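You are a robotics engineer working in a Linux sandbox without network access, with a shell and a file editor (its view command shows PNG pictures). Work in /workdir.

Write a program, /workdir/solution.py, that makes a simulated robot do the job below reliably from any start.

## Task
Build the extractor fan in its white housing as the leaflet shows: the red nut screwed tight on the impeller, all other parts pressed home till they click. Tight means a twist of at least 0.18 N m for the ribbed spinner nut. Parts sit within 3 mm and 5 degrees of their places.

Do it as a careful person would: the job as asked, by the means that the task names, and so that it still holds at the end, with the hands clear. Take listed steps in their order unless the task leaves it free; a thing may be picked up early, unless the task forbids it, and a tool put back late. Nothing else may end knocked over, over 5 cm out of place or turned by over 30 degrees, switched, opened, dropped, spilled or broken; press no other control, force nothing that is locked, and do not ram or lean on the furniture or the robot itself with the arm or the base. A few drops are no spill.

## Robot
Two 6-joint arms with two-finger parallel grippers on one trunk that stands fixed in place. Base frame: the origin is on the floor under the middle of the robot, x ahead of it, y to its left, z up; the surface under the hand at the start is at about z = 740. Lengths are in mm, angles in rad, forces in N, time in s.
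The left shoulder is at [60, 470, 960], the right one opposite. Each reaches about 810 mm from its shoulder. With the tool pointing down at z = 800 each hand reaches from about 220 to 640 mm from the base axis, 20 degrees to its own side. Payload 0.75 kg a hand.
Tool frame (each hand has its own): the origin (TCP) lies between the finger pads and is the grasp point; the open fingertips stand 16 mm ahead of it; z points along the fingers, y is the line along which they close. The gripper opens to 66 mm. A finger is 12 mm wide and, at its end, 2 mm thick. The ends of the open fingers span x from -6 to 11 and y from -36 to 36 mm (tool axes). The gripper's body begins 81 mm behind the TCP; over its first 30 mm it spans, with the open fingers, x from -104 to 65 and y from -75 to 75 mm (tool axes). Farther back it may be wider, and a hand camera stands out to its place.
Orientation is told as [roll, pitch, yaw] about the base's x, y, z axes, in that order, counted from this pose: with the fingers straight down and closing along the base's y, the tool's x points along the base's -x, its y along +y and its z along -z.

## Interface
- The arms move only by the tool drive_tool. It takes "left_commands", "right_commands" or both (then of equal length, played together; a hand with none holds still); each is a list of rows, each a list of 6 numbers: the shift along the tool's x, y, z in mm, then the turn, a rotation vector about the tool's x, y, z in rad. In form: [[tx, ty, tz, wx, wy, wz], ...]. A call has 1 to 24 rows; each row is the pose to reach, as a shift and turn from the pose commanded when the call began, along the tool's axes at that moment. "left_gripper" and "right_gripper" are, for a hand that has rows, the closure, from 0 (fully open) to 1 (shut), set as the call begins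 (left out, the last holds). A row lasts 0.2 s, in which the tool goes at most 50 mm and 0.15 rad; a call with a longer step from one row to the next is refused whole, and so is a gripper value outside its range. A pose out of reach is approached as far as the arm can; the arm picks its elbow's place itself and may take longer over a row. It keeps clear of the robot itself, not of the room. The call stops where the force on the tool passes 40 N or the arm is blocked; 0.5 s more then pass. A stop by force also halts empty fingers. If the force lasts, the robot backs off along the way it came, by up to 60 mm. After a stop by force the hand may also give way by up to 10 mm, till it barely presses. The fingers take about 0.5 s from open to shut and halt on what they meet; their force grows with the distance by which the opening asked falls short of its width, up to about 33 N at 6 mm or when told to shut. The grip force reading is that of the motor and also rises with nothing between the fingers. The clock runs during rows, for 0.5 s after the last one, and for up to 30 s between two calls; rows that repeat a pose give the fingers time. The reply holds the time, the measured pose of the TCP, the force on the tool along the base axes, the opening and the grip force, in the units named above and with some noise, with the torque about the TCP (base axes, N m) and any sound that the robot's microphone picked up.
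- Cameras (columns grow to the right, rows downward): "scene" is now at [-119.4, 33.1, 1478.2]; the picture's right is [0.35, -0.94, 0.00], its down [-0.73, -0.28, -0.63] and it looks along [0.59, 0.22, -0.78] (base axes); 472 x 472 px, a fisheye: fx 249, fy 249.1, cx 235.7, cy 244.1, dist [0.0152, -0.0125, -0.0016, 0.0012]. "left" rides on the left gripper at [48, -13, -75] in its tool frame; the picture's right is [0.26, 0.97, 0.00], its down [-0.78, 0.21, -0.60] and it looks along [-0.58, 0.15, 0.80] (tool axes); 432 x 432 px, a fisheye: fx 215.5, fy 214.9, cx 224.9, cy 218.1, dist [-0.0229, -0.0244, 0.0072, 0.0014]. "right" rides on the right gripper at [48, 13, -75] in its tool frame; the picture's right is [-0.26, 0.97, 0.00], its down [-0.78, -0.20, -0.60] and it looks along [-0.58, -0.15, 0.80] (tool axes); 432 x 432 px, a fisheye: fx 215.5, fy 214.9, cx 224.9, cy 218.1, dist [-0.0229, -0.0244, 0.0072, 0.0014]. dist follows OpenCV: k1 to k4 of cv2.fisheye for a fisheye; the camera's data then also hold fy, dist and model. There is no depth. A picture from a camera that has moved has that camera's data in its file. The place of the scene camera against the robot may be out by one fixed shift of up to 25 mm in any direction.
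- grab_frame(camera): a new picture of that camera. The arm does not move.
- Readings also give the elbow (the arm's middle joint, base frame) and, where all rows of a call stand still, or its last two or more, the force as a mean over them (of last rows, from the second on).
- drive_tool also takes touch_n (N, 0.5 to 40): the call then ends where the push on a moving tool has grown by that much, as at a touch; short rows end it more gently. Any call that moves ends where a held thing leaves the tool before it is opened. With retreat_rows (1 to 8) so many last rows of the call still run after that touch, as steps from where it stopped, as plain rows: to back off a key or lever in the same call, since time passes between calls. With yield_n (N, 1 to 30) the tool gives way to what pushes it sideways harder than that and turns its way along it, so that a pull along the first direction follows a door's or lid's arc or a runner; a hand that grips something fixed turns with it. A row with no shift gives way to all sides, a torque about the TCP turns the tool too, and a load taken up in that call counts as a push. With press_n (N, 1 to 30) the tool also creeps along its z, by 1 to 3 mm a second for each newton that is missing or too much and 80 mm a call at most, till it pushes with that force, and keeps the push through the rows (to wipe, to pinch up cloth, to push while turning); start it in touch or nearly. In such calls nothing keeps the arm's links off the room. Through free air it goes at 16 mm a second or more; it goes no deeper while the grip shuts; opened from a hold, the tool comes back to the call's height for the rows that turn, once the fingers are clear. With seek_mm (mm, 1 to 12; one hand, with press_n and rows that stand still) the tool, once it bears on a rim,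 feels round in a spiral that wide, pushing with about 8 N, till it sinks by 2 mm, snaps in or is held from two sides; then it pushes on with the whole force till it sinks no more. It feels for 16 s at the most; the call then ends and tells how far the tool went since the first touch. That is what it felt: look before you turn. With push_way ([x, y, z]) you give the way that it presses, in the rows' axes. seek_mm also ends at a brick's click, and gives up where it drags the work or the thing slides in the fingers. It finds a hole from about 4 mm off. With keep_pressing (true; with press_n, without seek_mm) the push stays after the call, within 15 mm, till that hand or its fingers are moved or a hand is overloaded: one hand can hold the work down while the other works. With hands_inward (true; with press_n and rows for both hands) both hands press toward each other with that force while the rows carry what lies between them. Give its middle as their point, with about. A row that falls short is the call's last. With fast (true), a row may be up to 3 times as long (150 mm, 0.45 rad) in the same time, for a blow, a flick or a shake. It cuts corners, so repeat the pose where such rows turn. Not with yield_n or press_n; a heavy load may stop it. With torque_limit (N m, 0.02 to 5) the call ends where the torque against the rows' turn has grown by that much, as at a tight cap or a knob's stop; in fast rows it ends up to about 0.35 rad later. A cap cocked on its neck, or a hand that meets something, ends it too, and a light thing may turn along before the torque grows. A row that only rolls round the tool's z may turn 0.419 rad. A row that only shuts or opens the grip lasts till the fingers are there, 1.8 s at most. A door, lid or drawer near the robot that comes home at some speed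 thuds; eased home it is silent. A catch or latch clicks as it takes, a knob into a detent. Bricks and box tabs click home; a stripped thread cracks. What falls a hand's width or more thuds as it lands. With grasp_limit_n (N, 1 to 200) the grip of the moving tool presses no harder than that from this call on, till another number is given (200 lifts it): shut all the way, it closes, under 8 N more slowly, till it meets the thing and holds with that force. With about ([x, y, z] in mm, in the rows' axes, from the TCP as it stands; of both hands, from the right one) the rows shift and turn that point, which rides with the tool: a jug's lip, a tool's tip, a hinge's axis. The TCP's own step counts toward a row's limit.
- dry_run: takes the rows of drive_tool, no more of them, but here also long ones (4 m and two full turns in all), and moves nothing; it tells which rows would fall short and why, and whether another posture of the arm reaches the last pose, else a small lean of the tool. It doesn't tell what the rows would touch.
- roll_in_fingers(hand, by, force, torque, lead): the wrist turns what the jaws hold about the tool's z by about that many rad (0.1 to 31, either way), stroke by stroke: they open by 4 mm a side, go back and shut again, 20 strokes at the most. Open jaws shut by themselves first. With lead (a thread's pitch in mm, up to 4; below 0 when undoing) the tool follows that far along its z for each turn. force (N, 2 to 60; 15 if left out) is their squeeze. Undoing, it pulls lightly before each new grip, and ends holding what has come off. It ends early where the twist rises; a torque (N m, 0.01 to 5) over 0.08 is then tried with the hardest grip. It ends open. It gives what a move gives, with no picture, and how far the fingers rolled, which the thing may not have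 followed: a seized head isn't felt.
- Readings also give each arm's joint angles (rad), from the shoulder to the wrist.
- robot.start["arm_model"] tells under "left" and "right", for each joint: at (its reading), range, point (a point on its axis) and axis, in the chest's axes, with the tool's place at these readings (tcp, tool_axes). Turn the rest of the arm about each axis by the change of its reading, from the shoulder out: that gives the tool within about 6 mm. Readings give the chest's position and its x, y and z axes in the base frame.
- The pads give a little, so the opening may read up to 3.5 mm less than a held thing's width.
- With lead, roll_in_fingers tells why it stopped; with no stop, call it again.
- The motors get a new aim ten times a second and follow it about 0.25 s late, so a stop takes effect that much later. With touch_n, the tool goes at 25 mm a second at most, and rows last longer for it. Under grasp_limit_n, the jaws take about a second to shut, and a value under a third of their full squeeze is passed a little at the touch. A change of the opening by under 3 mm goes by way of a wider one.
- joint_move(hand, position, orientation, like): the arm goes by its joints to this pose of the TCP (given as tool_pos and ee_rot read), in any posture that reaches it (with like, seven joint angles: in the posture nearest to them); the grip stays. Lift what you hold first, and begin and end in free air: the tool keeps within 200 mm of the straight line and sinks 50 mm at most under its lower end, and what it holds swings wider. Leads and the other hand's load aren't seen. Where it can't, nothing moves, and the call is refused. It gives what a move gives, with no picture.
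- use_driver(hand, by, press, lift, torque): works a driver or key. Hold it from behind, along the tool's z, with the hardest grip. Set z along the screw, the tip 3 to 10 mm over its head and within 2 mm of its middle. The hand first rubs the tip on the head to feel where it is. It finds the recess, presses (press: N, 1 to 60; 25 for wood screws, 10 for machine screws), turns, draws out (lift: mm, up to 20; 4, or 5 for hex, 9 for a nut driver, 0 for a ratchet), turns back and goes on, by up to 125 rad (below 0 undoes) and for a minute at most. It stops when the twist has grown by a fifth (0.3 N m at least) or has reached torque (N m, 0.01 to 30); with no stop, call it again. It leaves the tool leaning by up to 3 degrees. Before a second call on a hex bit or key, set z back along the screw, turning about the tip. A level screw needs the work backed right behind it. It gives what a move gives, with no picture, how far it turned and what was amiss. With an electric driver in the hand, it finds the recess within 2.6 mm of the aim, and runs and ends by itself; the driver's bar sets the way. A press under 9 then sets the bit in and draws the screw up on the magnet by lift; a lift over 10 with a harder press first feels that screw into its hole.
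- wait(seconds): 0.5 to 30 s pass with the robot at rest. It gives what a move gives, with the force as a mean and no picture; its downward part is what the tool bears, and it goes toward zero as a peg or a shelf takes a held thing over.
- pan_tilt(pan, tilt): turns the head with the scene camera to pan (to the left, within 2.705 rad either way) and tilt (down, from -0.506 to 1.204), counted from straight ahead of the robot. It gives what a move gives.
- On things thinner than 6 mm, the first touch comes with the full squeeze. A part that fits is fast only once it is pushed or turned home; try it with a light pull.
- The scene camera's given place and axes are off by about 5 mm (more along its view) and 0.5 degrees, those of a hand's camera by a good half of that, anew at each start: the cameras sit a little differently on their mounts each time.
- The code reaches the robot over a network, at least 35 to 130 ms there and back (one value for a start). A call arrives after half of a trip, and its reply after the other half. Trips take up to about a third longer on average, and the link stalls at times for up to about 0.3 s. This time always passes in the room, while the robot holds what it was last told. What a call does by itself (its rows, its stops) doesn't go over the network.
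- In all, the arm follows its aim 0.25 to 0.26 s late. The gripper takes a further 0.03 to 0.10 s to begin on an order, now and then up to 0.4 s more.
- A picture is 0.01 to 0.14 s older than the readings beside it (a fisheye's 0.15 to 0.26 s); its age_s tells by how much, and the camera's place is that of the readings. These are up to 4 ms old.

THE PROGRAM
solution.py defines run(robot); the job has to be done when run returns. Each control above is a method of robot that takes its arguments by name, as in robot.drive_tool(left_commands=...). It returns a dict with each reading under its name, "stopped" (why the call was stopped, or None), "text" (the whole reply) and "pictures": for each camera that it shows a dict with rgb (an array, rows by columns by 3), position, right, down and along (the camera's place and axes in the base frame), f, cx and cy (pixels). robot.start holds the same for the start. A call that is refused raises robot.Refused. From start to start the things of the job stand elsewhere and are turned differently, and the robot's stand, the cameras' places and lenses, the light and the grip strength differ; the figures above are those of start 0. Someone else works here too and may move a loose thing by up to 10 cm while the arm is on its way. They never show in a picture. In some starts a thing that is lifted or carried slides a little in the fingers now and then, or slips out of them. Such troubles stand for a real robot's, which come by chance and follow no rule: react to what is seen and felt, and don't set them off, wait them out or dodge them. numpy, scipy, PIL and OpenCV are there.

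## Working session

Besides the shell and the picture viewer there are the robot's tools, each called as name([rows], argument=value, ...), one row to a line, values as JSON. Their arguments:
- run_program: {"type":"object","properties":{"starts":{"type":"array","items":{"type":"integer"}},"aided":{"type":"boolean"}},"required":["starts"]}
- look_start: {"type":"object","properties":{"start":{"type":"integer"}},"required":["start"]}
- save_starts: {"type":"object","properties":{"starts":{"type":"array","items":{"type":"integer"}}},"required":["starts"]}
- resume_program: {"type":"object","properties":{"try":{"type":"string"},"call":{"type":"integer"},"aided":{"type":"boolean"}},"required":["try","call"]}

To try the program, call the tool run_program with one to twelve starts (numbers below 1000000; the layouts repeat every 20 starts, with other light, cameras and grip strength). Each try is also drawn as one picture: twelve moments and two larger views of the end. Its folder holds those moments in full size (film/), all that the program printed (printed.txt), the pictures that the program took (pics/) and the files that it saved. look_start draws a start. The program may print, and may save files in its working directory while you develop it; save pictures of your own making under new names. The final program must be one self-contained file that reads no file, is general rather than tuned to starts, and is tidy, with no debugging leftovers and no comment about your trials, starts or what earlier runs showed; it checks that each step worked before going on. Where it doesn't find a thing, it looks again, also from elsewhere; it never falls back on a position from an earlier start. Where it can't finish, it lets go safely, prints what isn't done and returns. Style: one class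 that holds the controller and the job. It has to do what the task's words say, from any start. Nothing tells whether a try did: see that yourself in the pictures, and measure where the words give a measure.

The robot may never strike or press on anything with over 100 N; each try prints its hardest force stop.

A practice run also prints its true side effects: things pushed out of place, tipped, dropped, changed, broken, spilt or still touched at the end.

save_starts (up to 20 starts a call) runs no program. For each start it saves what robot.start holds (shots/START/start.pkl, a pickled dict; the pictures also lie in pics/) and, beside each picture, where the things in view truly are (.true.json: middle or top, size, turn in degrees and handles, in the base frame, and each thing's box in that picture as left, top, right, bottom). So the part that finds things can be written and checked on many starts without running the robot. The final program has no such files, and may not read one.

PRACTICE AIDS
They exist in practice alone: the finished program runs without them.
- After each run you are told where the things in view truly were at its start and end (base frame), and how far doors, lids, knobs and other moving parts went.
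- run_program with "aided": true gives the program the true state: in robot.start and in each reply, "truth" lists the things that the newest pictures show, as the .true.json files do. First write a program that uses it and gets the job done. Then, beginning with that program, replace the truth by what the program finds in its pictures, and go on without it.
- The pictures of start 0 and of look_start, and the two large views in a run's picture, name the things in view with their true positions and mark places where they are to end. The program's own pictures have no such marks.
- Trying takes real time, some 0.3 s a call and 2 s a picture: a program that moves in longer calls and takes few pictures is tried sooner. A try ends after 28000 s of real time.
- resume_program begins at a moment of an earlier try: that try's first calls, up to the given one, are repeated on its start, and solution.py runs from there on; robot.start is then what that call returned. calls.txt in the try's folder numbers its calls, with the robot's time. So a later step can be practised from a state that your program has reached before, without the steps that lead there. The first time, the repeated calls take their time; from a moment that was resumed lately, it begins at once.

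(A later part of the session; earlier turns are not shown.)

```bash
cd /workdir && sed -n 165,222p src/b_vision.py; cat src/d_control.py
```

```text
    `spread` is how far the pose may stray from `prior` along and about the model's own axes. Returns the pose, the
    information that the pictures hold on it, and the share and number of edge points that agree.
    """
    prior = T if prior is None else prior
    hold = np.diag(1 / np.maximum(spread, 1e-6) ** 2)
    nudges = [from_twist(twist) for twist in np.eye(6) * 1e-4]
    result = Record(pose=T, information=np.zeros((6, 6)), share=0., count=0)
    for reach in reaches:
        views = [(picture, edge_points(picture, model, T, blockers)) for picture in pictures]
        views = [(picture, match_edges(picture, edges, reach)) for picture, edges in views if len(edges.points)]
        if not views:
            return result
        weight = np.concatenate([edges.weight for _, edges in views])
        for _ in range(3):
            error, *nudged = (np.concatenate([edge_error(picture, edges, T @ nudge) for picture, edges in views])
                              for nudge in [np.eye(4)] + nudges)
            slope = (error - np.array(nudged)).T / 1e-4
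            trust = weight / (1 + (error / (reach / 4)) ** 2)
            information = slope.T @ (slope * trust[:, None])
            pull = slope.T @ (trust * error) - hold @ to_twist(inverse(prior) @ T)
            T = T @ from_twist(np.linalg.solve(information + hold, pull))
    agree = (abs(error) < 1.2) & (weight > 0)
    return Record(pose=T, information=information, share=agree.mean(), count=agree.sum())


def slide_into_place(picture, model, T, reach, turns=(0,), scales=(1,), blockers=()):
    """Where the model's outline best fits the picture when slid, turned and scaled: its edge points and pixels."""
    edges = edge_points(picture, model, T, blockers, spacing=4)
    if len(edges.points) < 10:
        return edges, None
    blur = cv2.GaussianBlur(picture.rgb, (0, 0), 2.)
    across, down = cv2.Sobel(blur, -1, 1, 0) / 8, cv2.Sobel(blur, -1, 0, 1) / 8
    offsets = np.arange(-reach, reach + 1, 2)
    slides = np.stack(np.meshgrid(offsets, offsets), -1).reshape(-1, 2)
    middle, best, best_score = edges.pixels.mean(0), None, -np.inf
    for turn in turns:
        for scale in scales:
            pixels = (edges.pixels - middle) @ rot_z(turn)[:2, :2].T * scale + middle
            tried = pixels[:, None] + slides
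            rise = sum((sample(slope, tried) * edges.colour[:, None]).sum(2) * edges.normal[:, k:k + 1]
                       for k, slope in enumerate((across, down)))
            score = np.clip(-rise, -4, 10).sum(0)
            if score.max() > best_score:
                best, best_score = pixels + slides[score.argmax()], score.max()
    return edges, best


def pose_from_pixels(picture, points, pixels, T, spread):
    """The pose near T that puts model points on these pixels."""
    prior, hold = T, np.diag(1 / np.maximum(spread, 1e-6) ** 2)
    for _ in range(5):
        now = project(picture, apply(T, points))
        slope = np.stack([(project(picture, apply(T @ from_twist(twist), points)) - now).ravel() / 1e-4
                          for twist in np.eye(6) * 1e-4], 1)
        pull = slope.T @ (pixels - now).ravel() - hold @ to_twist(inverse(prior) @ T)
        T = T @ from_twist(np.linalg.solve(slope.T @ slope + hold, pull))
    return T

class Setback(Exception):
    """A step went wrong in a way that a fresh attempt may mend."""


class FanBuilder:
    """Calibrates and drives the two soft arms, finds the parts and puts the fan together."""

    def __init__(self, robot):
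        self.robot = robot
        self.catches = 0
        self.setbacks = 0
        self.cracked = False
        self.stop = ''
        self.arms = {hand: Record(offset=np.zeros(6), mount=MOUNT[hand], trim=np.zeros((2, 6)), q=None, aim=None,
                                  part=None, held=None, gripped=0., unsure=True, surveys=0) for hand in HANDS}
        self.housing = shift(575, 0, TABLE + PLATE)
        self.sightings = []
        self.places = {}
        self.stock = (0, 1, 2, 3, 4)
        self.seated = []
        self.done = []
        self.take_reading(robot.start)
        for arm in self.arms.values():
            arm.aim = arm.q.copy()

    # ------------------------------------------------------------ readings and true poses

    def call(self, control, **arguments):
        """Uses one of the robot's controls, and notes where the arms are and how many catches were heard to take."""
        reply = getattr(self.robot, control)(**arguments)
        for line in reply['text'].splitlines():
            if line.startswith('heard'):
                self.catches += len(re.findall('snap|click', line)) - line.count('pop')
                self.cracked |= 'crack' in line
        if control != 'grab_frame':
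            self.take_reading(reply)
        return reply

    def take_reading(self, reply):
        """Works out the joint angles from the tool's pose and the coarser joint readings together."""
        self.reply = reply
        for hand, arm in self.arms.items():
            axes = Rotation.from_euler('xyz', reply[hand + '_ee_rot']).as_matrix() @ DOWN
            coarse = np.delete(reply[hand + '_joint angles'], 2) * [-SIDE[hand], 1, 1, -SIDE[hand], 1, -SIDE[hand]]
            q = solve(hand, pose(axes, reply[hand + '_tool_pos']), coarse)
            firmness = jacobian(hand, q) * np.repeat([.01, .5], 3)[:, None]
            arm.q = q + np.linalg.solve(firmness.T @ firmness + np.eye(6), coarse - q)
            arm.width = reply[hand + '_grip_width']

    def true_angles(self, hand, q, offset=None):
        return q + (self.arms[hand].offset if offset is None else offset) + SAG * weight_torque(hand, q)

    def tool(self, hand):
        """Where the tool truly is."""
        return forward(hand, self.true_angles(hand, self.arms[hand].q))

    def motor_angles(self, hand, T, near=None):
        """The readings at which the tool truly has pose T, or comes nearest to it with the elbow still bent."""
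        true = solve(hand, T, near)
        q = true - self.arms[hand].offset - SAG * weight_torque(hand, true)
        return q if q[2] > .41 else solve(hand, forward(hand, q), q, spare=3.5)

    def reachable(self, hand, T, bend=.25, elbow=.45):
        """Whether a pose lies well within the joints' ranges, with elbow and wrist far enough from straight."""
        q, spare = self.motor_angles(hand, T), np.array([.07, .015, .07, .07, .07, .07])
        return bool((q > LOWEST + spare).all() and (q < HIGHEST - spare).all()
                    and q[2] > elbow and q[4] > bend and abs(q[3]) < 2.4)

    def obstacles(self, ignore=()):
        """The convex bodies on the table, each with its pose."""
        found = [(MODELS[name].hull, T) for name, T in self.places.items() if name not in ignore]
        if 'housing' not in ignore:
            found += [(body, self.housing) for body in [HOUSING.hull] + HOUSING.posts + HOUSING.bodies]
        return found

    def hand_bodies(self, hand):
        tool = self.tool(hand)
        return [(body, tool) for body in finger_bodies(self.arms[hand].width) + HAND_BODIES]

    def hand_and_load(self, hand):
        arm = self.arms[hand]
        return self.hand_bodies(hand) + ([(MODELS[arm.part].hull, self.tool(hand) @ arm.held)] if arm.part else [])

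    def room(self, T, width, obstacles):
        """How far a hand at pose T stays from the table and from the obstacles."""
        return clearance(apply(T, hand_skin(round(width))), obstacles)

    # ------------------------------------------------------------ moving

    def send(self, hand, aims, width=None, **options):
        """Plays a list of joint aims, one a row, splitting steps that are too long. Tells whether all were played."""
        arm = self.arms[hand]
        path, waiting = [arm.aim], [np.clip(aim, LOWEST, HIGHEST) for aim in aims[::-1]]
        while waiting:
            step = to_twist(inverse(forward(hand, path[-1])) @ forward(hand, waiting[-1]))
            if norm(step[:3]) > 47 or norm(step[3:]) > .14:
                waiting.append((path[-1] + waiting[-1]) / 2)
            else:
                path.append(waiting.pop())
        if width is not None:
            options[hand + '_gripper'] = float(np.clip(1 - width / OPENING, 0, 1))
        for first in range(1, len(path), 24):
            back, part = inverse(forward(hand, arm.aim)), path[first:first + 24]
            options[hand + '_commands'] = [to_twist(back @ forward(hand, aim)).tolist() for aim in part]
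            stopped = self.stop = self.call('drive_tool', **options)['stopped'] or ''
            arm.aim = arm.q + slack(hand, arm.q)[0] if stopped else part[-1]
            arm.unsure |= bool(stopped)
            if arm.part and width is None and arm.width < arm.gripped / 2:
                name, arm.part = arm.part, None
                self.places[name] = pose(None, [*(self.tool(hand) @ arm.held)[:2, 3], TABLE])
                raise Setback(f'the {name} slipped out of the fingers')
            if stopped:
                return False
        return True

    def aim_exactly(self, hand, aim):
        """Gives the joints an aim close by in absolute terms; rows only add to the last one, and stray a little."""
        arm, T = self.arms[hand], forward(hand, np.clip(aim, LOWEST, HIGHEST))
        try:
            reply = self.call('joint_move', hand=hand, position=T[:3, 3].tolist(), like=self.reply[hand + '_joint angles'],
                              orientation=Rotation.from_matrix(T[:3, :3] @ DOWN).as_euler('xyz').tolist())
        except self.robot.Refused as reason:
            self.note('refused', reason)
            return self.send(hand, [aim] * 2)
        arm.unsure = bool(reply['stopped'])
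        arm.aim = arm.q + slack(hand, arm.q)[0] if arm.unsure else np.clip(aim, LOWEST, HIGHEST)
        return not arm.unsure

    def follow(self, hand, path, width=None, force=None, rest=1, exact=False, **options):
        """Takes the joints along a path, leading each by what its friction needs.

        With `force` the hand also bears down by so many N on what it touches; `exact` is for one step in free air.
        """
        arm = self.arms[hand]
        start, last, aims = arm.q, arm.q, []
        for q in path:
            way = np.sign(q - last) * (abs(q - last) > 2e-4)
            middle, half = slack(hand, q)
            aims.append(q + middle + arm.trim[0] + way * (half + arm.trim[1]))
            if force:
                aims[-1] -= 1e-3 * force * jacobian(hand, q)[2] / STIFFNESS
            last = np.where(way != 0, q, last)
        done = self.aim_exactly(hand, aims[-1]) if exact else self.send(hand, aims + aims[-1:] * rest, width, **options)
        if done and force is None:
            miss = np.clip(last - arm.q, -.01, .01) * abs(way) + .003 * way * (abs(arm.q - start) < 3e-4)
            gain = .12 * (1 if exact else ramp(arm.q[2], .6, 1.))
            arm.trim = np.clip(arm.trim + gain * miss * [np.ones(6), way], -.008, .008)
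        return done

    def move(self, hand, goal, speed=20., **options):
        """Straight to a true pose, at `speed` mm a row."""
        start, q = self.tool(hand), self.arms[hand].q
        gap = to_twist(inverse(start) @ goal)
        rows = int(max(norm(gap[:3]) / speed, norm(gap[3:]) / (speed * .004))) + 1
        path = []
        for k in range(rows):
            q = self.motor_angles(hand, between(start, goal, (k + 1) / rows), q)
            path.append(q)
        return self.follow(hand, path, **options)

    def correction(self, hand, goal, point, within):
        """How far `point` (tool frame) is from where the goal has it, and a change of few joints that mends it."""
        now = self.tool(hand)
        miss = np.r_[apply(goal, point) - apply(now, point), to_twist(goal @ inverse(now))[3:]] / within
        slope = jacobian(hand, self.arms[hand].q)
        slope[:3] += np.cross(slope[3:].T, now[:3, :3] @ point).T
        slope /= within[:, None]
        free = np.ones(6, bool)
        for _ in range(6):
            change = np.zeros(6)
            change[free] = np.linalg.solve(slope[:, free].T @ slope[:, free] + 300 * np.eye(free.sum()),
                                           slope[:, free].T @ miss)
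            effect = np.where(free, abs(change) * norm(slope.T), np.inf)
            if effect.min() > .5 or free.sum() == 1:
                break
            free[effect.argmin()] = False
        return miss, change * free

    def settle(self, hand, goal, across=.6, along=1.5, turn=.012, point=TIP, tries=8):
        """Creeps till `point` (tool frame) is where the goal has it, within so much across and along the vertical.

        Gives the miss that is left, as a multiple of those bounds.
        """
        within = np.array([across, across, along, turn, turn, turn])
        for left in range(tries, -1, -1):
            miss, change = self.correction(hand, goal, point, within)
            if abs(miss).max() < 1 or not left or not self.follow(hand, [self.arms[hand].q + change], exact=True):
                break
        self.note('settled', hand, tries - left, miss * within * [1, 1, 1, 57, 57, 57])
        return abs(miss).max()

    def way(self, hand, start, goal, speed):
        """A path by the joints between two true poses, never lower than the straight way."""
        first, last = self.motor_angles(hand, start, self.arms[hand].q), self.motor_angles(hand, goal)
        gap = to_twist(inverse(start) @ goal)
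        rows = int(max(norm(gap[:3]) / speed, max(norm(gap[3:]), abs(last - first).max()) / (speed * .0035))) + 1
        path = []
        for part in np.linspace(0, 1, rows + 1):
            q = first + (last - first) * part
            T = forward(hand, self.true_angles(hand, q))
            sunk = start[2, 3] + (goal[2, 3] - start[2, 3]) * part - T[2, 3]
            path.append(self.motor_angles(hand, shift(z=sunk) @ T, q) if sunk > .5 else q)
        return path

    def go(self, hand, goal, width=None, speed=35., first=True):
        """Up, across and down to a true pose, as low as keeps the hand and its load clear of everything.

        A hand that goes `first` has the other one, if that is empty, make way.
        """
        arm, other, start = self.arms[hand], OTHER[hand], self.tool(hand)
        points = hand_skin(round(max(arm.width, width or 0)))
        if arm.part:
            points = np.r_[points, apply(arm.held, skin([MODELS[arm.part].hull]))]
        first = first and not self.arms[other].part
        obstacles = self.obstacles() + ([] if first else self.hand_and_load(other))
        options = []
        for level in max(start[2, 3], goal[2, 3]) + np.r_[-abs((goal - start)[2, 3]):160:15]:
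            ends = [shift(z=max(level - T[2, 3], 0)) @ T for T in (start, goal)]
            path = [forward(hand, self.true_angles(hand, q)) for q in self.way(hand, *ends, 25.)]
            options.append((min(clearance(apply(T, points), obstacles) for T in path), ends, path))
            if options[-1][0] > (19 if arm.part else 14):
                break
        room, ends, path = max(options, key=lambda option: option[0] - .02 * option[1][0][2, 3])
        if first and any(distance(body, at, apply(T, points)) < 16 for body, at in self.hand_bodies(other)
                         for T in path + [goal, shift(z=-20) @ goal]):
            self.rest(other)
        self.note('go', hand, room, ends[1][2, 3] - goal[2, 3], goal)
        free = ends[0][2, 3] == start[2, 3] or self.move(hand, ends[0], rest=0)
        free = free and self.follow(hand, self.way(hand, self.tool(hand), ends[1], speed), width)
        if free and arm.unsure:
            self.aim_exactly(hand, arm.aim)
        if not (free and (ends[1][2, 3] == goal[2, 3] or self.move(hand, goal))):
            raise Setback(f'the {hand} arm was stopped on its way')

    def lift(self, hand, height, speed=20.):
        return self.move(hand, shift(z=height) @ self.tool(hand), speed)

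    def rest(self, hand):
        """Takes a hand out of the way, to its own side."""
        goal = pose(leaning(-20 * SIDE[hand], 10), [400, 330 * SIDE[hand], 980])
        if norm((goal - self.tool(hand))[:3, 3]) > 20:
            self.go(hand, goal, None if self.arms[hand].part else OPENING, first=False)

    def set_jaws(self, hand, width, rows=3, **options):
        return self.send(hand, [self.arms[hand].aim] * rows, width, **options)

    def bear(self, hand, force=0., **options):
        """Stays in place and bears down with `force`; with none, all load is off the hand."""
        return self.follow(hand, [self.arms[hand].q], force=force, **options)
```

```bash
cd /workdir && cat src/e_seeing.py src/g_job.py
```

```text
    # ------------------------------------------------------------ seeing and calibrating

    def look(self, hand):
        """A picture from a hand at rest, with the camera's true pose and both hands as things that hide others."""
        arm = self.arms[hand]
        self.call('wait', seconds=.5)
        picture = make_picture(self.call('grab_frame', camera=hand)['pictures'][hand])
        picture.hand, picture.q = hand, arm.q.copy()
        picture.pose = self.tool(hand) @ arm.mount
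        picture.blockers = [(body, T, 1.5) for body, T in self.hand_bodies(hand)[:2] + self.hand_bodies(OTHER[hand])]
        self.note('picture', picture)
        return picture

    def viewpoint(self, hand, target, distance, axes, below=0.):
        """The tool pose with these axes whose camera sees `target` from that far, `below` degrees under its axis."""
        camera = pose(axes) @ self.arms[hand].mount
        sight = rotation(np.radians(below) * axes[:, 1]) @ camera[:3, 2]
        return pose(axes, target - distance * sight - camera[:3, 3])

    def drawn_in(self, hand, goal):
        """A pose, shifted toward the shoulder as far as the arm needs it."""
        poses = [shift(*way * unit(SHOULDER[hand] - goal[:3, 3])[:2]) @ goal for way in range(0, 200, 5)]
        return next((T for T in poses if self.reachable(hand, T)), goal)

    def sight_housing(self, picture, rough):
        """Fits the housing in a picture and keeps the camera's pose against it for the calibration."""
        T, loose = self.housing, np.array([30, 30, 30, .2, .2, .2])
        if rough:
            edges, pixels = slide_into_place(picture, HOUSING, T, 44, (-.1, -.05, 0, .05, .1), (.92, 1, 1.08))
            if pixels is None:
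                return False
            T = pose_from_pixels(picture, edges.points, pixels, T, np.array([3, 3, 3, .006, .006, .006]))
        found = fit([picture], HOUSING, T, loose, (10, 7, 5, 3, 2, 2) if rough else (6, 4, 2.5, 2))
        self.note('housing', picture.hand, found.share, found.count)
        if found.share < .45 or found.count < 80:
            return False
        noise = np.linalg.inv(found.information + np.diag(loose ** -2)) + np.diag([.2] * 3 + [.001] * 3) ** 2
        self.sightings.append(Record(hand=picture.hand, q=picture.q, seen=inverse(picture.pose) @ found.pose,
                                     whiten=np.linalg.cholesky(np.linalg.inv(noise)).T))
        return True

    def calibrate(self):
        """Fits joint offsets, camera mounts and the housing's pose to all sightings."""
        spread = np.r_[30, 30, 4, .05, np.tile([.03, .02, .04, .08, .08, .08, 2, 2, 2, .006, .006, .006], 2)]
        sagged = [self.true_angles(s.hand, s.q, 0.) for s in self.sightings]

        def unpack(x):
            housing = pose(rot_z(x[3]), x[:3] + [575, 0, TABLE + PLATE])
            return housing, {hand: (x[at:at + 6], MOUNT[hand] @ from_twist(x[at + 6:at + 12]))
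                             for hand, at in zip(HANDS, (4, 16))}

        def errors(x):
            housing, arms = unpack(x)
            return np.array([s.whiten @ to_twist(inverse(forward(s.hand, q + arms[s.hand][0]) @ arms[s.hand][1] @ s.seen)
                                                 @ housing) for s, q in zip(self.sightings, sagged)])

        x, trust = np.zeros(len(spread)), np.ones(len(self.sightings))
        for turn in range(6):
            error = errors(x)
            slope = np.stack([(errors(x + nudge) - error) * 1e3 for nudge in np.diag(spread) * 1e-3], -1)
            if turn > 1:
                trust = 1 / np.sqrt(1 + norm(error) ** 2 / 25)
            slope = (slope * trust[:, None, None]).reshape(-1, len(x))
            pull = slope.T @ (error * trust[:, None]).ravel() + x / spread
            x = x - spread * np.linalg.solve(slope.T @ slope + np.eye(len(x)), pull)
        self.housing, arms = unpack(x)
        for hand, arm in self.arms.items():
            arm.offset, arm.mount = arms[hand]
        self.note('calibrated', x[:4], np.degrees(x[4:10]), x[10:13], np.degrees(x[16:22]), x[22:25], norm(error))

    def learn_arms(self):
        """Looks at the housing from many sides with each hand, and calibrates on that."""
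        views = ((40, 20, 0, 300), (5, 15, 10, 260), (40, 25, 0, 190), (75, 20, -10, 230), (40, 5, -25, 220),
                 (10, 30, 0, 170), (45, 35, 20, 210), (70, 10, 15, 190), (35, 10, 0, 170))
        for hand in HANDS:
            self.aim_exactly(hand, self.arms[hand].aim)
            self.rest(hand)
        for hand in HANDS:
            side = SIDE[hand]
            for number, (heading, lean, sway, distance) in enumerate(views):
                goal = self.viewpoint(hand, self.housing[:3, 3], distance, leaning(-side * heading, lean, side * sway))
                goal[2, 3] = max(goal[2, 3], TABLE + PLATE + 70)
                self.follow(hand, self.way(hand, self.tool(hand), self.drawn_in(hand, goal), 35.))
                if self.sight_housing(self.look(hand), rough=number < 5):
                    self.calibrate()
            self.rest(hand)
            if sum(sighting.hand == hand for sighting in self.sightings) < 5:
                raise Setback(f'the {hand} camera did not find the housing')

    # ------------------------------------------------------------ finding things

    def model(self, name):
        return stand_model(self.stock) if name == 'stand' else MODELS[name]

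    def hiders(self, ignore=()):
        """What may hide a part from a camera."""
        return [(body, T, 1.) for name, T in self.places.items() if name not in ignore
                for body in MODELS[name].bodies or [MODELS[name].hull]]

    def spot(self, pictures, name, places):
        """Searches these places on the table for a thing; notes where it stands, if the pictures leave no doubt."""
        model = self.model(name)
        for picture in pictures:
            if picture.classes is None:
                picture.blockers = picture.blockers + [(HOUSING.hull, self.housing, 3.)]
                picture.classes = colour_classes(picture, TABLE)
        for T in self.places.values():
            places = places[norm(places[:, :2] - T[:2, 3]) > 25]
        yaws = np.arange(-6, 6) * np.pi / 12 if model.period == np.pi else [0]
        for score, T in search(pictures, model, places, yaws):
            fits = [self.refine(pictures, name, T @ start, (8, 6, 4, 2.5, 1.5), rise=1.) for start in model.starts]
            found = max(fits, key=lambda option: option.count * option.share)
            self.note('spot', name, score, found.share, found.count, found.pose)
            if score > .12 and any(convincing(name, self.refine([picture], name, found.pose)) for picture in pictures):
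                self.places[name] = found.pose
                return True
        return False

    def refine(self, pictures, name, T, reaches=(5, 3, 2, 1.5), rise=2.):
        """Fits a part that stands on the table."""
        model = self.model(name)
        spread = np.array([6, 6, rise, 1e-6, 1e-6, .3 if model.period else 1e-6])
        prior = pose(T[:3, :3], np.r_[T[:2, 3], TABLE])
        return fit(pictures, model, T, spread, reaches, self.hiders([name]), prior)

    def survey(self, hand, names):
        """Looks over one side of the table from above, each time from other places."""
        side, pictures = SIDE[hand], []
        inward, turn = ((0, 0), (120, -15), (60, 15))[self.arms[hand].surveys % 3]
        self.arms[hand].surveys += 1
        for y, z, heading, lean in ((375, 980, 10, -10), (225, 980, 10, -10), (300, 1020, 40, 10), (375, 1020, 70, 10)):
            goal = pose(leaning(-side * (heading + turn), lean), [500 - inward, side * (y - inward), z])
            self.go(hand, self.drawn_in(hand, goal), OPENING)
            pictures.append(self.look(hand))
        for name in names:
            self.spot(pictures, name, grid(np.arange(240, 880, 4.), np.arange(-100, 580, 4.) * side, TABLE))

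    def look_around(self, name):
        """Looks from above for a thing about where it was last seen. Tells whether it was found."""
        place, pictures = self.places.pop(name)[:3, 3], []
        hand = min(HANDS, key=lambda option: norm(place - SHOULDER[option]) + 1e3 * bool(self.arms[option].part))
        around = np.arange(-135, 136, 3.)
        for turn in (-15, 20):
            axes = leaning(bearing(hand, place) + turn, 5)
            self.go(hand, self.drawn_in(hand, self.viewpoint(hand, place, 300 if name == 'cover' else 240, axes, 16)),
                    OPENING)
            pictures.append(self.look(hand))
        return self.spot(pictures, name, grid(place[0] + around, place[1] + around, TABLE))

    def locate(self, name):
        """Finds a loose thing: near where it was, or else anywhere on the table."""
        if name in self.places and self.look_around(name):
            return
        for hand in HANDS[::1 if name in ('motor', 'impeller', 'stand') else -1]:
            self.survey(hand, [name])
            if name in self.places:
                return
        raise Setback(f'the {name} was not found')

    def align(self, picture, blockers):
        """Corrects a picture's camera pose by what it shows of the housing, or of the cover on it."""
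        model = MODELS['cover'] if 'cover' in self.seated else HOUSING
        found = fit([picture], model, self.housing, np.array([1, 1, 1, .004, .004, .004]), (5, 3, 2, 1.5), blockers)
        self.note('align', picture.hand, found.share, found.count, to_twist(inverse(self.housing) @ found.pose) * [1, 1, 1, 57, 57, 57])
        if found.count > 40:
            picture.pose = self.housing @ inverse(found.pose) @ picture.pose

    def watch(self, hand, target, busy):
        """Brings a hand to where its camera sees `target`, clear of the other hand at the poses `busy`."""
        worker = self.arms[OTHER[hand]]
        others = [(body, T) for T in busy for body in finger_bodies(OPENING) + HAND_BODIES] + self.obstacles()
        others += [(MODELS[worker.part].hull, T @ worker.held) for T in busy if worker.part]
        views = product((170, 200, 230, 270), np.roll((60, 75, 45, 90, 30), -2 * self.setbacks), (37, 45, 30, 20))
        for distance, heading, lean in views:
            goal = self.viewpoint(hand, target, distance, leaning(-SIDE[hand] * heading, lean), 12)
            if self.reachable(hand, goal) and self.room(goal, OPENING, others) > 22:
                self.note('watch', hand, distance, heading, lean)
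                self.go(hand, goal, OPENING, first=False)
                return self.bear(hand)
        self.rest(hand)

    def measure(self, name, T, cameras, spread, others=()):
        """Fits a part near pose T, or one of the `others`, in new pictures, as seen against the housing; or None."""
        model = MODELS[name]
        pictures = [self.look(camera) for camera in cameras]
        hiders = self.hiders([name, 'cover'])
        for picture in pictures:
            self.align(picture, [(model.hull, T, 2.)] + hiders)
        if 'cover' in self.seated:
            hiders += [(tooth, self.housing, 0.) for tooth in MODELS['cover'].teeth]
        spread = np.array(spread) * [1, 1, 1, 1, 1, model.period > 0]
        fits = [fit(pictures, model, guess, spread, (8, 5, 3, 2, 1.5), hiders) for guess in (T, *others)]
        found = max(fits, key=lambda option: option.count * option.share * (1.2 if option is fits[0] else 1))
        self.note('measure', name, found.share, found.count, to_twist(inverse(T) @ found.pose) * [1, 1, 1, 57, 57, 57],
                  inverse(self.housing) @ found.pose, [int(f.count * f.share) for f in fits])
        return found.pose if convincing(name, found, .8 if name == 'cover' else 1) else None

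    def measure_held(self, hand, cameras=HANDS):
        """Finds how a part sits in the fingers, in which it may have slid or turned."""
        arm = self.arms[hand]
        self.bear(hand)
        tool = self.tool(hand)
        slat = arm.part in SLATS
        slides = [shift(z=z) @ tool @ pose(rot_y(angle), TIP - rot_y(angle) @ TIP) @ arm.held @ shift(y=y)
                  for z, angle, y in product((0, -5, 5)[:2 + slat], (0, -.11, .11), (0, -9, 9) if slat else (0,))][1:]
        spread = [1, 4, 3, .06, .003, .006] if slat else [4, 4, 4, .06, .06, .06]
        found = self.measure(arm.part, tool @ arm.held, cameras, spread, slides)
        if found is not None:
            arm.held = inverse(self.tool(hand)) @ found
        return found is not None

    # ------------------------------------------------------------ the nut

    def nut_grip(self, hand, turn):
        """The tool pose around the nut on the shaft, `turn` degrees off the arm's own direction."""
        axis = apply(self.places['nut'], [0, 0, 2])
        axes = leaning(bearing(hand, axis) + turn, 48)
        return pose(axes, axis + 4 * unit(axes[:, 2] * [1, 1, 0]) - axes @ TIP)

    def nut_turn(self, hand):
        """By how many degrees the hand is turned off the arm's own direction to the nut."""
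        return heading_of(self.tool(hand)) - bearing(hand, self.housing[:3, 3])

    def swing(self, hand, poses, **options):
        """Takes the hand through a row of true poses."""
        path = [self.arms[hand].q]
        for T in poses:
            path.append(self.motor_angles(hand, T, path[-1]))
        return self.follow(hand, path[1:], **options)

    def watch_nut(self, hand):
        """Brings the other hand to where it sees the nut and is out of the way of the strokes."""
        self.watch(OTHER[hand], self.places['nut'][:3, 3],
                   [shift(z=z) @ self.nut_grip(hand, turn) for turn in (-42, -20, 0, 38) for z in (0, 25)])

    def surround_nut(self, hand, turn):
        """Brings the open jaws to both sides of the nut on the shaft. Tells whether they are there."""
        goal = self.nut_grip(hand, turn)
        if norm(apply(self.tool(hand), TIP) - apply(goal, TIP)) > 14 or self.arms[hand].width < 30:
            self.go(hand, shift(z=25) @ goal, 40)
            self.move(hand, goal, 8)
        else:
            self.swing(hand, [self.nut_grip(hand, angle) for angle in steps(self.nut_turn(hand), turn, 8.5)])
        return self.settle(hand, goal, 2., 2., .04, tries=5) < 1

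    def turn_nut(self, hand, firm):
        """Grips the nut, turns it on as far as the arm reaches and lets go. Tells whether it withstood the full twist.

        The hand bears down meanwhile, for a slight pull to the side is enough to unseat the motor.
        """
        arm, tight = self.arms[hand], False
        self.bear(hand, 1., width=0, grasp_limit_n=7.5)
        if abs((self.tool(hand) - self.nut_grip(hand, 0)) @ np.r_[TIP, 1])[2] < 3.5:
            if firm:
                self.set_jaws(hand, 0, 2, grasp_limit_n=200)
                self.bear(hand, 4.)
            start, axis = self.tool(hand), self.housing[:3, 3]
            angles = steps(0, (-30 if firm else -38) - self.nut_turn(hand), 3.5 if firm else 5.5)
            self.swing(hand, [turned(start, rot_z(np.radians(angle)), axis) for angle in angles],
                       **(dict(force=4., torque_limit=TIGHT) if firm else dict(force=2.)))
            tight = 'torque' in self.stop and arm.width > 21
        self.note('stroke', firm, tight, arm.width, apply(self.tool(hand), TIP) - self.places['nut'][:3, 3], self.catches, _nut(self) if firm else '')
        if self.stop:
            self.bear(hand, 1.)
        self.set_jaws(hand, 35, 1)
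        if arm.unsure:
            self.aim_exactly(hand, arm.aim)
        return tight

    def stroke(self, hand, firm=False):
        """One stroke, after pressing the motor home again if need be. Tells whether the nut withstood the full twist."""
        self.press_home('nut')
        return self.surround_nut(hand, 30 if firm else 38) and self.turn_nut(hand, firm)

    def start_nut(self, hand, seat):
        """Stands the held nut on the shaft, with a grip so light that it finds its own way, and starts the thread."""
        self.set_jaws(hand, 0, 3, grasp_limit_n=1.5)
        self.measure_held(hand)
        self.approach(hand, seat, 13, .5)
        for _ in range(2):
            self.lower(hand, seat, 6.5, 0, step=1.5)
        self.arms[hand].part, self.places['nut'] = None, shift(z=7.5) @ seat
        self.watch_nut(hand)
        self.turn_nut(hand, firm=False)

    def nut_height(self, hand):
        """Measures how far the nut on the shaft still stands off the impeller."""
        seat, last = self.housing @ shift(*JOBS['nut'].seat), self.places['nut']
        for _ in range(2):
            found = self.measure('nut', last, HANDS, [1.5, 1.5, 3, .02, .02, 0], [shift(z=-3) @ last])
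            if found is not None and norm((found - seat)[:2, 3]) < 3.5:
                self.places['nut'] = shift(z=max((found - seat)[2, 3], 0)) @ seat
                return (found - seat)[2, 3]
            self.lift(hand, 20)
        self.seated.remove('nut')
        raise Setback('the nut is not on the shaft')

    def tighten_nut(self, hand):
        """Runs the nut down the shaft with light strokes, then pulls it tight with firm ones."""
        if self.setbacks:
            self.watch_nut(hand)
            self.surround_nut(hand, 0)
        before, height = np.inf, self.nut_height(hand)
        while height > 1.3:
            if height > before - .15:
                raise Setback('the nut does not run down the shaft')
            for _ in range(int(np.clip((height - .7) / STROKE, 4, 10))):
                self.stroke(hand)
                self.places['nut'] = shift(z=-.9 * STROKE) @ self.places['nut']
            before, height = height, self.nut_height(hand)
        self.note('checkpoint', 'nutdown')
        self.places['nut'] = self.housing @ shift(*JOBS['nut'].seat)
        for _ in range(int(max(height, 0) / STROKE) + 1):
            self.stroke(hand)
        stops = 0
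        for _ in range(14):
            if stops < 2 and not self.cracked:
                stops += self.stroke(hand, firm=True)
        tight = stops == 2 and not self.cracked and self.nut_height(hand) < 1.5
        self.lift(hand, 35)
        if not tight:
            raise Setback('the nut is not tight')
```

```bash
cd /workdir && cat src/f_handling.py
```

```text
    # ------------------------------------------------------------ picking up and putting down

    def plan_grip(self, hand, name, fitting):
        """The best grip on a part where it stands, and with `fitting` one that serves at its seat too; or None."""
        job, place = JOBS[name], self.places[name]
        obstacles, toward = self.obstacles([name]), bearing(hand, place[:3, 3])
        square = MODELS[name].period == np.pi
        sides, leans = [(0, job.across)], job.leans
        if not fitting:
            leans += tuple(lean for lean in (35, 50, 28, 56, 20, 62) if lean not in leans)
            sides += [(90, np.ptp(MODELS[name].hull.corners[:, 0]))] * (name in ('timer', 'switch'))
        if square:
            headings = [(toward + wrap(np.degrees(yaw_of(place)) + side - toward, 180) + turn, side, across, abs(turn))
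                        for side, across in sides for turn in range(-27, 28, 3) if abs(turn) < 7 or not fitting]
        else:
            headings = [(toward + turn, 0, job.across, abs(turn) / 25) for turn in range(-90, 91, 10)]
        options = []
        for (heading, side, across, cost), (rank, lean), spare in product(headings, enumerate(leans), (34, 18)):
            facing = pose(rot_z(np.radians(heading)), place[:3, 3])
            goal = pose(leaning(heading, lean), apply(facing, job.corner) - leaning(heading, lean) @ TIP)
            if self.reachable(hand, goal):
                grip = Record(goal=goal, across=across, width=min(across + spare, OPENING),
                              held=inverse(goal) @ (facing @ pose(rot_z(np.radians(side))) if square else place))
                room = self.room(goal, grip.width, obstacles)
                if room > 0:
                    options.append((cost + side / 4 + rank - spare / 10 - 4 * min(room, 9), grip))
        return next((grip for _, grip in sorted(options, key=lambda option: option[0])
                     if not fitting or self.seat_for(hand, name, grip.held) is not None), None)

    def pose_for(self, hand, name, held, place, ignore=()):
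        """A held part's pose at a place, turned so that the arm reaches it best and has room there; or None."""
        heading = heading_of(pose(held[:3, :3].T))
        askew = heading * (MODELS[name].period == np.pi)
        for turn in sorted(range(72, -73, -12), key=lambda option: abs(wrap(option - askew, 180))):
            T = pose(rot_z(np.radians(bearing(hand, place) + turn - heading)), place)
            if self.suits(hand, name, T @ inverse(held), ignore):
                return T

    def suits(self, hand, name, tool, ignore=()):
        """Whether the hand reaches this pose easily and can let go of the part there."""
        obstacles = self.obstacles([name, 'motor', 'impeller', *ignore])
        return (self.reachable(hand, tool, bend=.3) and self.reachable(hand, shift(z=30) @ tool)
                and self.room(tool, min(JOBS[name].across + JOBS[name].play, OPENING), obstacles) > 1)

    def seat_for(self, hand, name, held):
        """A held part's pose in the fan, or None if the hand can't put it there with this grip."""
        seat = self.housing @ shift(*JOBS[name].seat)
        if MODELS[name].period != np.pi:
            return self.pose_for(hand, name, held, seat[:3, 3], ['housing'] * (JOBS[name].seat[2] < 0))
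        if self.suits(hand, name, seat @ inverse(held)):
            return seat

    def close_in(self, hand, name, goal, width, heights):
        """Takes the hand down by stages to a grip on a loose thing, with an eye on that.

        Gives the grip as corrected on the way, or None if the thing is not where it was thought to be or the hand
        did not get there.
        """
        planned, pictures = self.places[name], []
        self.go(hand, shift(z=heights[0]) @ goal, OPENING)
        for height in heights[1:]:
            pictures.append(self.look(hand))
            found = self.refine(pictures, name, self.places[name], (8, 5, 3, 2, 1.5)[len(pictures) > 1:]).pose
            newest = self.refine(pictures[-1:], name, found)
            self.note('near', name, newest.share, newest.count, norm((newest.pose - found)[:3, 3]), found)
            shaded = name == 'stand' and len(pictures) > 1
            if not convincing(name, newest, .5 if shaded else 1) or norm((newest.pose - found)[:3, 3]) > 4:
                self.lift(hand, 70 - height)
                return self.locate(name)
            self.places[name] = found
            change = found @ inverse(planned) if MODELS[name].period == np.pi else shift(*(found - planned)[:3, 3])
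            if norm((change @ goal - goal)[:3, 3]) > 12 or abs(yaw_of(change)) > .1:
                self.lift(hand, 70 - height)
                return None
            if height:
                self.move(hand, shift(z=height) @ change @ goal, width=width)
        if self.settle(hand, change @ goal, across=1., along=1., turn=.017) < 3:
            return change @ goal
        self.lift(hand, 70)

    def pick(self, name, hand, fitting):
        """Grips a part where it stands. Tells whether it is in the fingers."""
        arm, grip = self.arms[hand], self.plan_grip(hand, name, fitting)
        goal = self.close_in(hand, name, grip.goal, grip.width, (70, 30, 6, 0))
        if goal is None:
            return False
        self.bear(hand, width=grip.across + 10, rest=0)
        self.set_jaws(hand, 0, 3, grasp_limit_n=200)
        self.note('gripped', name, arm.width)
        if not -5 < arm.width - grip.across < (1 if fitting else 14):
            self.set_jaws(hand, grip.width)
            self.lift(hand, 60)
            self.locate(name)
            return False
        place = self.places.pop(name)
        arm.part, arm.gripped = name, arm.width
        arm.held = inverse(self.tool(hand)) @ (goal @ grip.held if MODELS[name].period == np.pi else place)
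        arm.held[1, 3] = grip.held[1, 3]
        return True

    def taker(self, name):
        """The hand that can take a part where it stands, and whether with a grip that serves at its seat; or None."""
        hand = JOBS[name].hand
        return next(((helper, fitting) for helper, fitting in ((hand, True), (hand, False), (OTHER[hand], False))
                     if name in self.places and self.plan_grip(helper, name, fitting)), None)

    def make_room(self, name):
        """Sets aside a loose part that keeps the hands from this one."""
        for other in [part for part in JOBS if part in self.places and part not in self.seated + [name]]:
            place = self.places.pop(other)
            helps = self.taker(name)
            self.places[other] = place
            taker = helps and self.taker(other)
            if taker and self.pick(other, *taker):
                return self.put_down(taker[0])

    def fetch(self, name):
        """Takes a part in the hand that fits it, by way of a handier place if need be. Gives its seat."""
        arm = self.arms[JOBS[name].hand]
        for _ in range(8):
            seat = self.seat_for(JOBS[name].hand, name, arm.held) if arm.part == name else None
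            if seat is not None:
                return seat
            for hand in HANDS:
                if self.arms[hand].part:
                    self.put_down(hand)
            if not self.taker(name):
                self.locate(name)
            taker = self.taker(name)
            if not taker:
                self.make_room(name)
            elif self.pick(name, *taker) and not taker[1]:
                self.put_down(taker[0])
        raise Setback(f'the {name} could not be picked up')

    def release(self, hand):
        """Lets go of the held part where it is, and lifts the hand off it.

        A tipped slat is wedged in its slots and would pry the cover up if the hand's weight came off it first.
        """
        arm = self.arms[hand]
        self.bear(hand, 2.5 * (arm.part in SLATS))
        name, arm.part = arm.part, None
        self.places[name] = self.tool(hand) @ arm.held
        self.set_jaws(hand, min(arm.gripped + JOBS[name].play, OPENING))
        self.lift(hand, 35)

    def put_down(self, hand):
        """Stands the held part on a free spot that both hands reach."""
        arm = self.arms[hand]
        size = norm(MODELS[arm.part].hull.corners[:, :2]).max()
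        spots = grid((350, 380, 410), np.array([0, 40, -40, 80, -80, 140, 280]) * SIDE[hand], TABLE)
        places = (self.pose_for(hand, arm.part, arm.held, spot) for spot in spots
                  if min(distance(body, T, spot[None] + [0, 0, 10]) for body, T in self.obstacles()) > size + 40)
        place = next((place for place in places if place is not None), None)
        if place is None:
            raise Setback(f'there is no room to put the {arm.part} down')
        self.go(hand, shift(z=25) @ place @ inverse(arm.held), speed=25)
        self.approach(hand, place, 5, within=2.)
        self.lower(hand, place, -4, 2., step=2.)
        name = arm.part
        self.release(hand)
        self.places[name] = place

    # ------------------------------------------------------------ putting in

    def offset(self, hand, seat):
        """How far the held part is shifted and turned from its seat."""
        return to_twist(inverse(seat) @ self.tool(hand) @ self.arms[hand].held)

    def step_to(self, hand, part, force=None):
        """One short move that takes the held part to a pose, bearing down with `force` if that is given."""
        arm = self.arms[hand]
        return self.follow(hand, [self.motor_angles(hand, part @ inverse(arm.held), arm.q)], force=force)

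    def approach(self, hand, seat, height, within=.7, turn=.012):
        """Brings the held part down, or up, to `height` above its seat, and lines it up there."""
        arm = self.arms[hand]
        if self.offset(hand, seat)[2] > height + 9:
            self.move(hand, shift(z=height + 6) @ seat @ inverse(arm.held), speed=10)
        self.step_to(hand, shift(z=height + .4 * max(self.offset(hand, seat)[2] - height, 0)) @ seat)
        if self.settle(hand, shift(z=height) @ seat @ inverse(arm.held), within, turn=turn, point=arm.held[:3, 3]) > 5:
            self.lift(hand, 20, 6)
            raise Setback(f'the {hand} hand did not line up')

    def lower(self, hand, seat, until, limit, force=0., step=3., enough=0.):
        """Lowers the held part toward its seat till it is at height `until` or bears `limit` N.

        Once something has snapped in, a push of `enough` N will do.
        """
        height, catches = self.offset(hand, seat)[2], self.catches
        for _ in range(40):
            if self.catches > catches:
                limit = min(limit, enough)
            if height < until or (self.catches > catches and not enough):
                break
            moved = self.step_to(hand, shift(z=height - (step if force < 6 else 1)) @ seat, force)
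            before, height = height, self.offset(hand, seat)[2]
            self.note('lower', force, self.offset(hand, seat) * [1, 1, 1, 57, 57, 57], self.arms[hand].width)
            if not moved:
                break
            if before - height < .3 * step:
                if force >= limit:
                    break
                force = min(force + max(2.5, force / 4), limit)
            elif before - height > .8 * step:
                force = max(force - 2.5, 0)
        return height

    def swung(self, hand, T, way):
        """Pose T after the arm's waist has swung it so many mm to the left."""
        return turned(T, rot_z(way / norm((T[:3, 3] - SHOULDER[hand])[:2])), SHOULDER[hand])

    def sweep(self, hand, seat, start, until, pull=21):
        """Draws the held part, bearing lightly, from `start` mm beside its seat across it, till it sinks or has passed.

        Only the waist turns for this: it is the softest joint, so the part stays where its seat catches it.
        """
        catches, aside = self.catches, self.swung(hand, seat, np.sign(start))[:3, 3] - seat[:3, 3]
        for way in np.sign(start) * np.arange(0, -pull - 1, -3):
            place = (self.tool(hand) @ self.arms[hand].held - seat)[:3, 3]
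            self.note('sweep', way, place)
            if place[2] < until or place @ aside < -3 or self.catches > catches:
                break
            self.step_to(hand, shift(z=place[2] - 2) @ self.swung(hand, seat, way), 2.5)

    def present(self, hand, seat):
        """Holds the part over its seat, where both cameras measure it."""
        arm = self.arms[hand]
        height = JOBS[arm.part].hover
        hover = shift(z=height) @ seat @ inverse(arm.held)
        self.go(hand, hover, speed=25)
        self.watch(OTHER[hand], apply(seat, [0, 0, height]), [shift(z=z) @ hover for z in (-height, 0, 20, 40)])
        self.settle(hand, hover, across=2, along=3, turn=.03, tries=3)
        if not self.measure_held(hand):
            raise Setback(f'the {arm.part} was not seen in the fingers')

    def insert(self, hand, seat):
        """Feels the held part past the rim of its seat and pushes it home."""
        name = self.arms[hand].part
        job, outward = JOBS[name], unit((seat[:3, 3] - SHOULDER[hand]) * [1, 1, 0])
        entered = job.rim - 5
        for out, aside in ((0, 0), (0, 2), (1.3, 2), (-1.3, 2), (0, -2), (2.4, 2), (-2.4, 2)):
            aim, catches = shift(*out * outward) @ seat, self.catches
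            self.approach(hand, self.swung(hand, aim, aside), job.rim + 3)
            self.lower(hand, self.swung(hand, aim, aside), entered, 2.5, step=2.5)
            if aside and self.catches <= catches:
                self.sweep(hand, aim, aside, entered)
            if self.catches <= catches:
                self.lower(hand, aim, entered, min(job.limit, 8), 2.5)
            if self.catches <= catches and self.offset(hand, seat)[2] < job.rim - 1:
                self.lower(hand, aim, -6, job.limit, 2.5)
            if self.offset(hand, seat)[2] < (3.5 if name == 'impeller' else entered + (3 if self.catches > catches else 1)):
                return
        self.lift(hand, job.hover - self.offset(hand, seat)[2], 6)
        raise Setback(f'the {name} did not go into its seat')

    def press(self, name, limit, drag=0):
        """Presses on a seated part with the shut fingers, and draws it `drag` mm to the left meanwhile.

        A narrow top is pressed with the sloping side of the fingertips, which needs less exact an aim.
        """
        job = JOBS[name]
        hand, narrow = 'right' if name in SLATS else job.hand, job.across < 10
        point = apply(self.places[name], job.button)
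        axes = leaning(bearing(hand, point), 55) if narrow else leaning(bearing(hand, point) + 20 * SIDE[hand], 42)
        point += narrow * (4 * unit(axes[:, 2] * [1, 1, 0]) - [0, 0, 1])
        goal, seat = pose(axes, point - axes @ TIP), pose(None, point)
        self.go(hand, shift(z=25) @ goal, 0)
        self.arms[hand].held = inverse(goal) @ seat
        self.approach(hand, seat, 11 if drag else 5, within=1.)
        self.lower(hand, seat, -6, limit, enough=FIRMLY)
        for way in steps(0, drag, 3) if drag else ():
            self.step_to(hand, shift(y=way, z=self.offset(hand, seat)[2] - 1) @ seat, limit)
        self.bear(hand)
        self.lift(hand, 25)

    def press_hub(self, limit):
        """Presses the motor home by the impeller's hub, since a push on the nut does not work its catch."""
        hand, seat = JOBS['nut'].hand, shift(z=-1.5) @ self.housing
        axes = leaning(bearing(hand, seat[:3, 3]), 46)
        goal = pose(axes, seat[:3, 3] - axes @ TIP)
        self.go(hand, shift(z=45) @ goal, 40)
        self.arms[hand].held = inverse(goal) @ seat
        self.approach(hand, seat, 5, within=1.)
        self.bear(hand, 0., width=0, grasp_limit_n=2)
        self.lower(hand, seat, -6, limit, step=2.)
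        self.bear(hand, width=40)
        self.lift(hand, 45)

    def press_home(self, name):
        """Presses a part, and any that may have come loose meanwhile, till all catches have been heard to take."""
        wanted = sum(part not in ('impeller', 'nut') for part in self.seated)
        if 'cover' in self.seated:
            suspects = [name] + ['cover'] * (name != 'cover') + [part for part in SLATS if part in self.done][::-1]
        else:
            suspects = [part for part in self.seated[::-1] if part not in ('impeller', 'nut')]
        for limit, part in product((10., 16.), suspects):
            if self.catches < wanted and part == 'motor' and 'impeller' in self.seated:
                self.press_hub(limit)
            elif self.catches < wanted:
                self.press(part, limit)
        if self.catches < wanted:
            raise Setback(f'the {name} did not click home')
        self.catches = wanted
```

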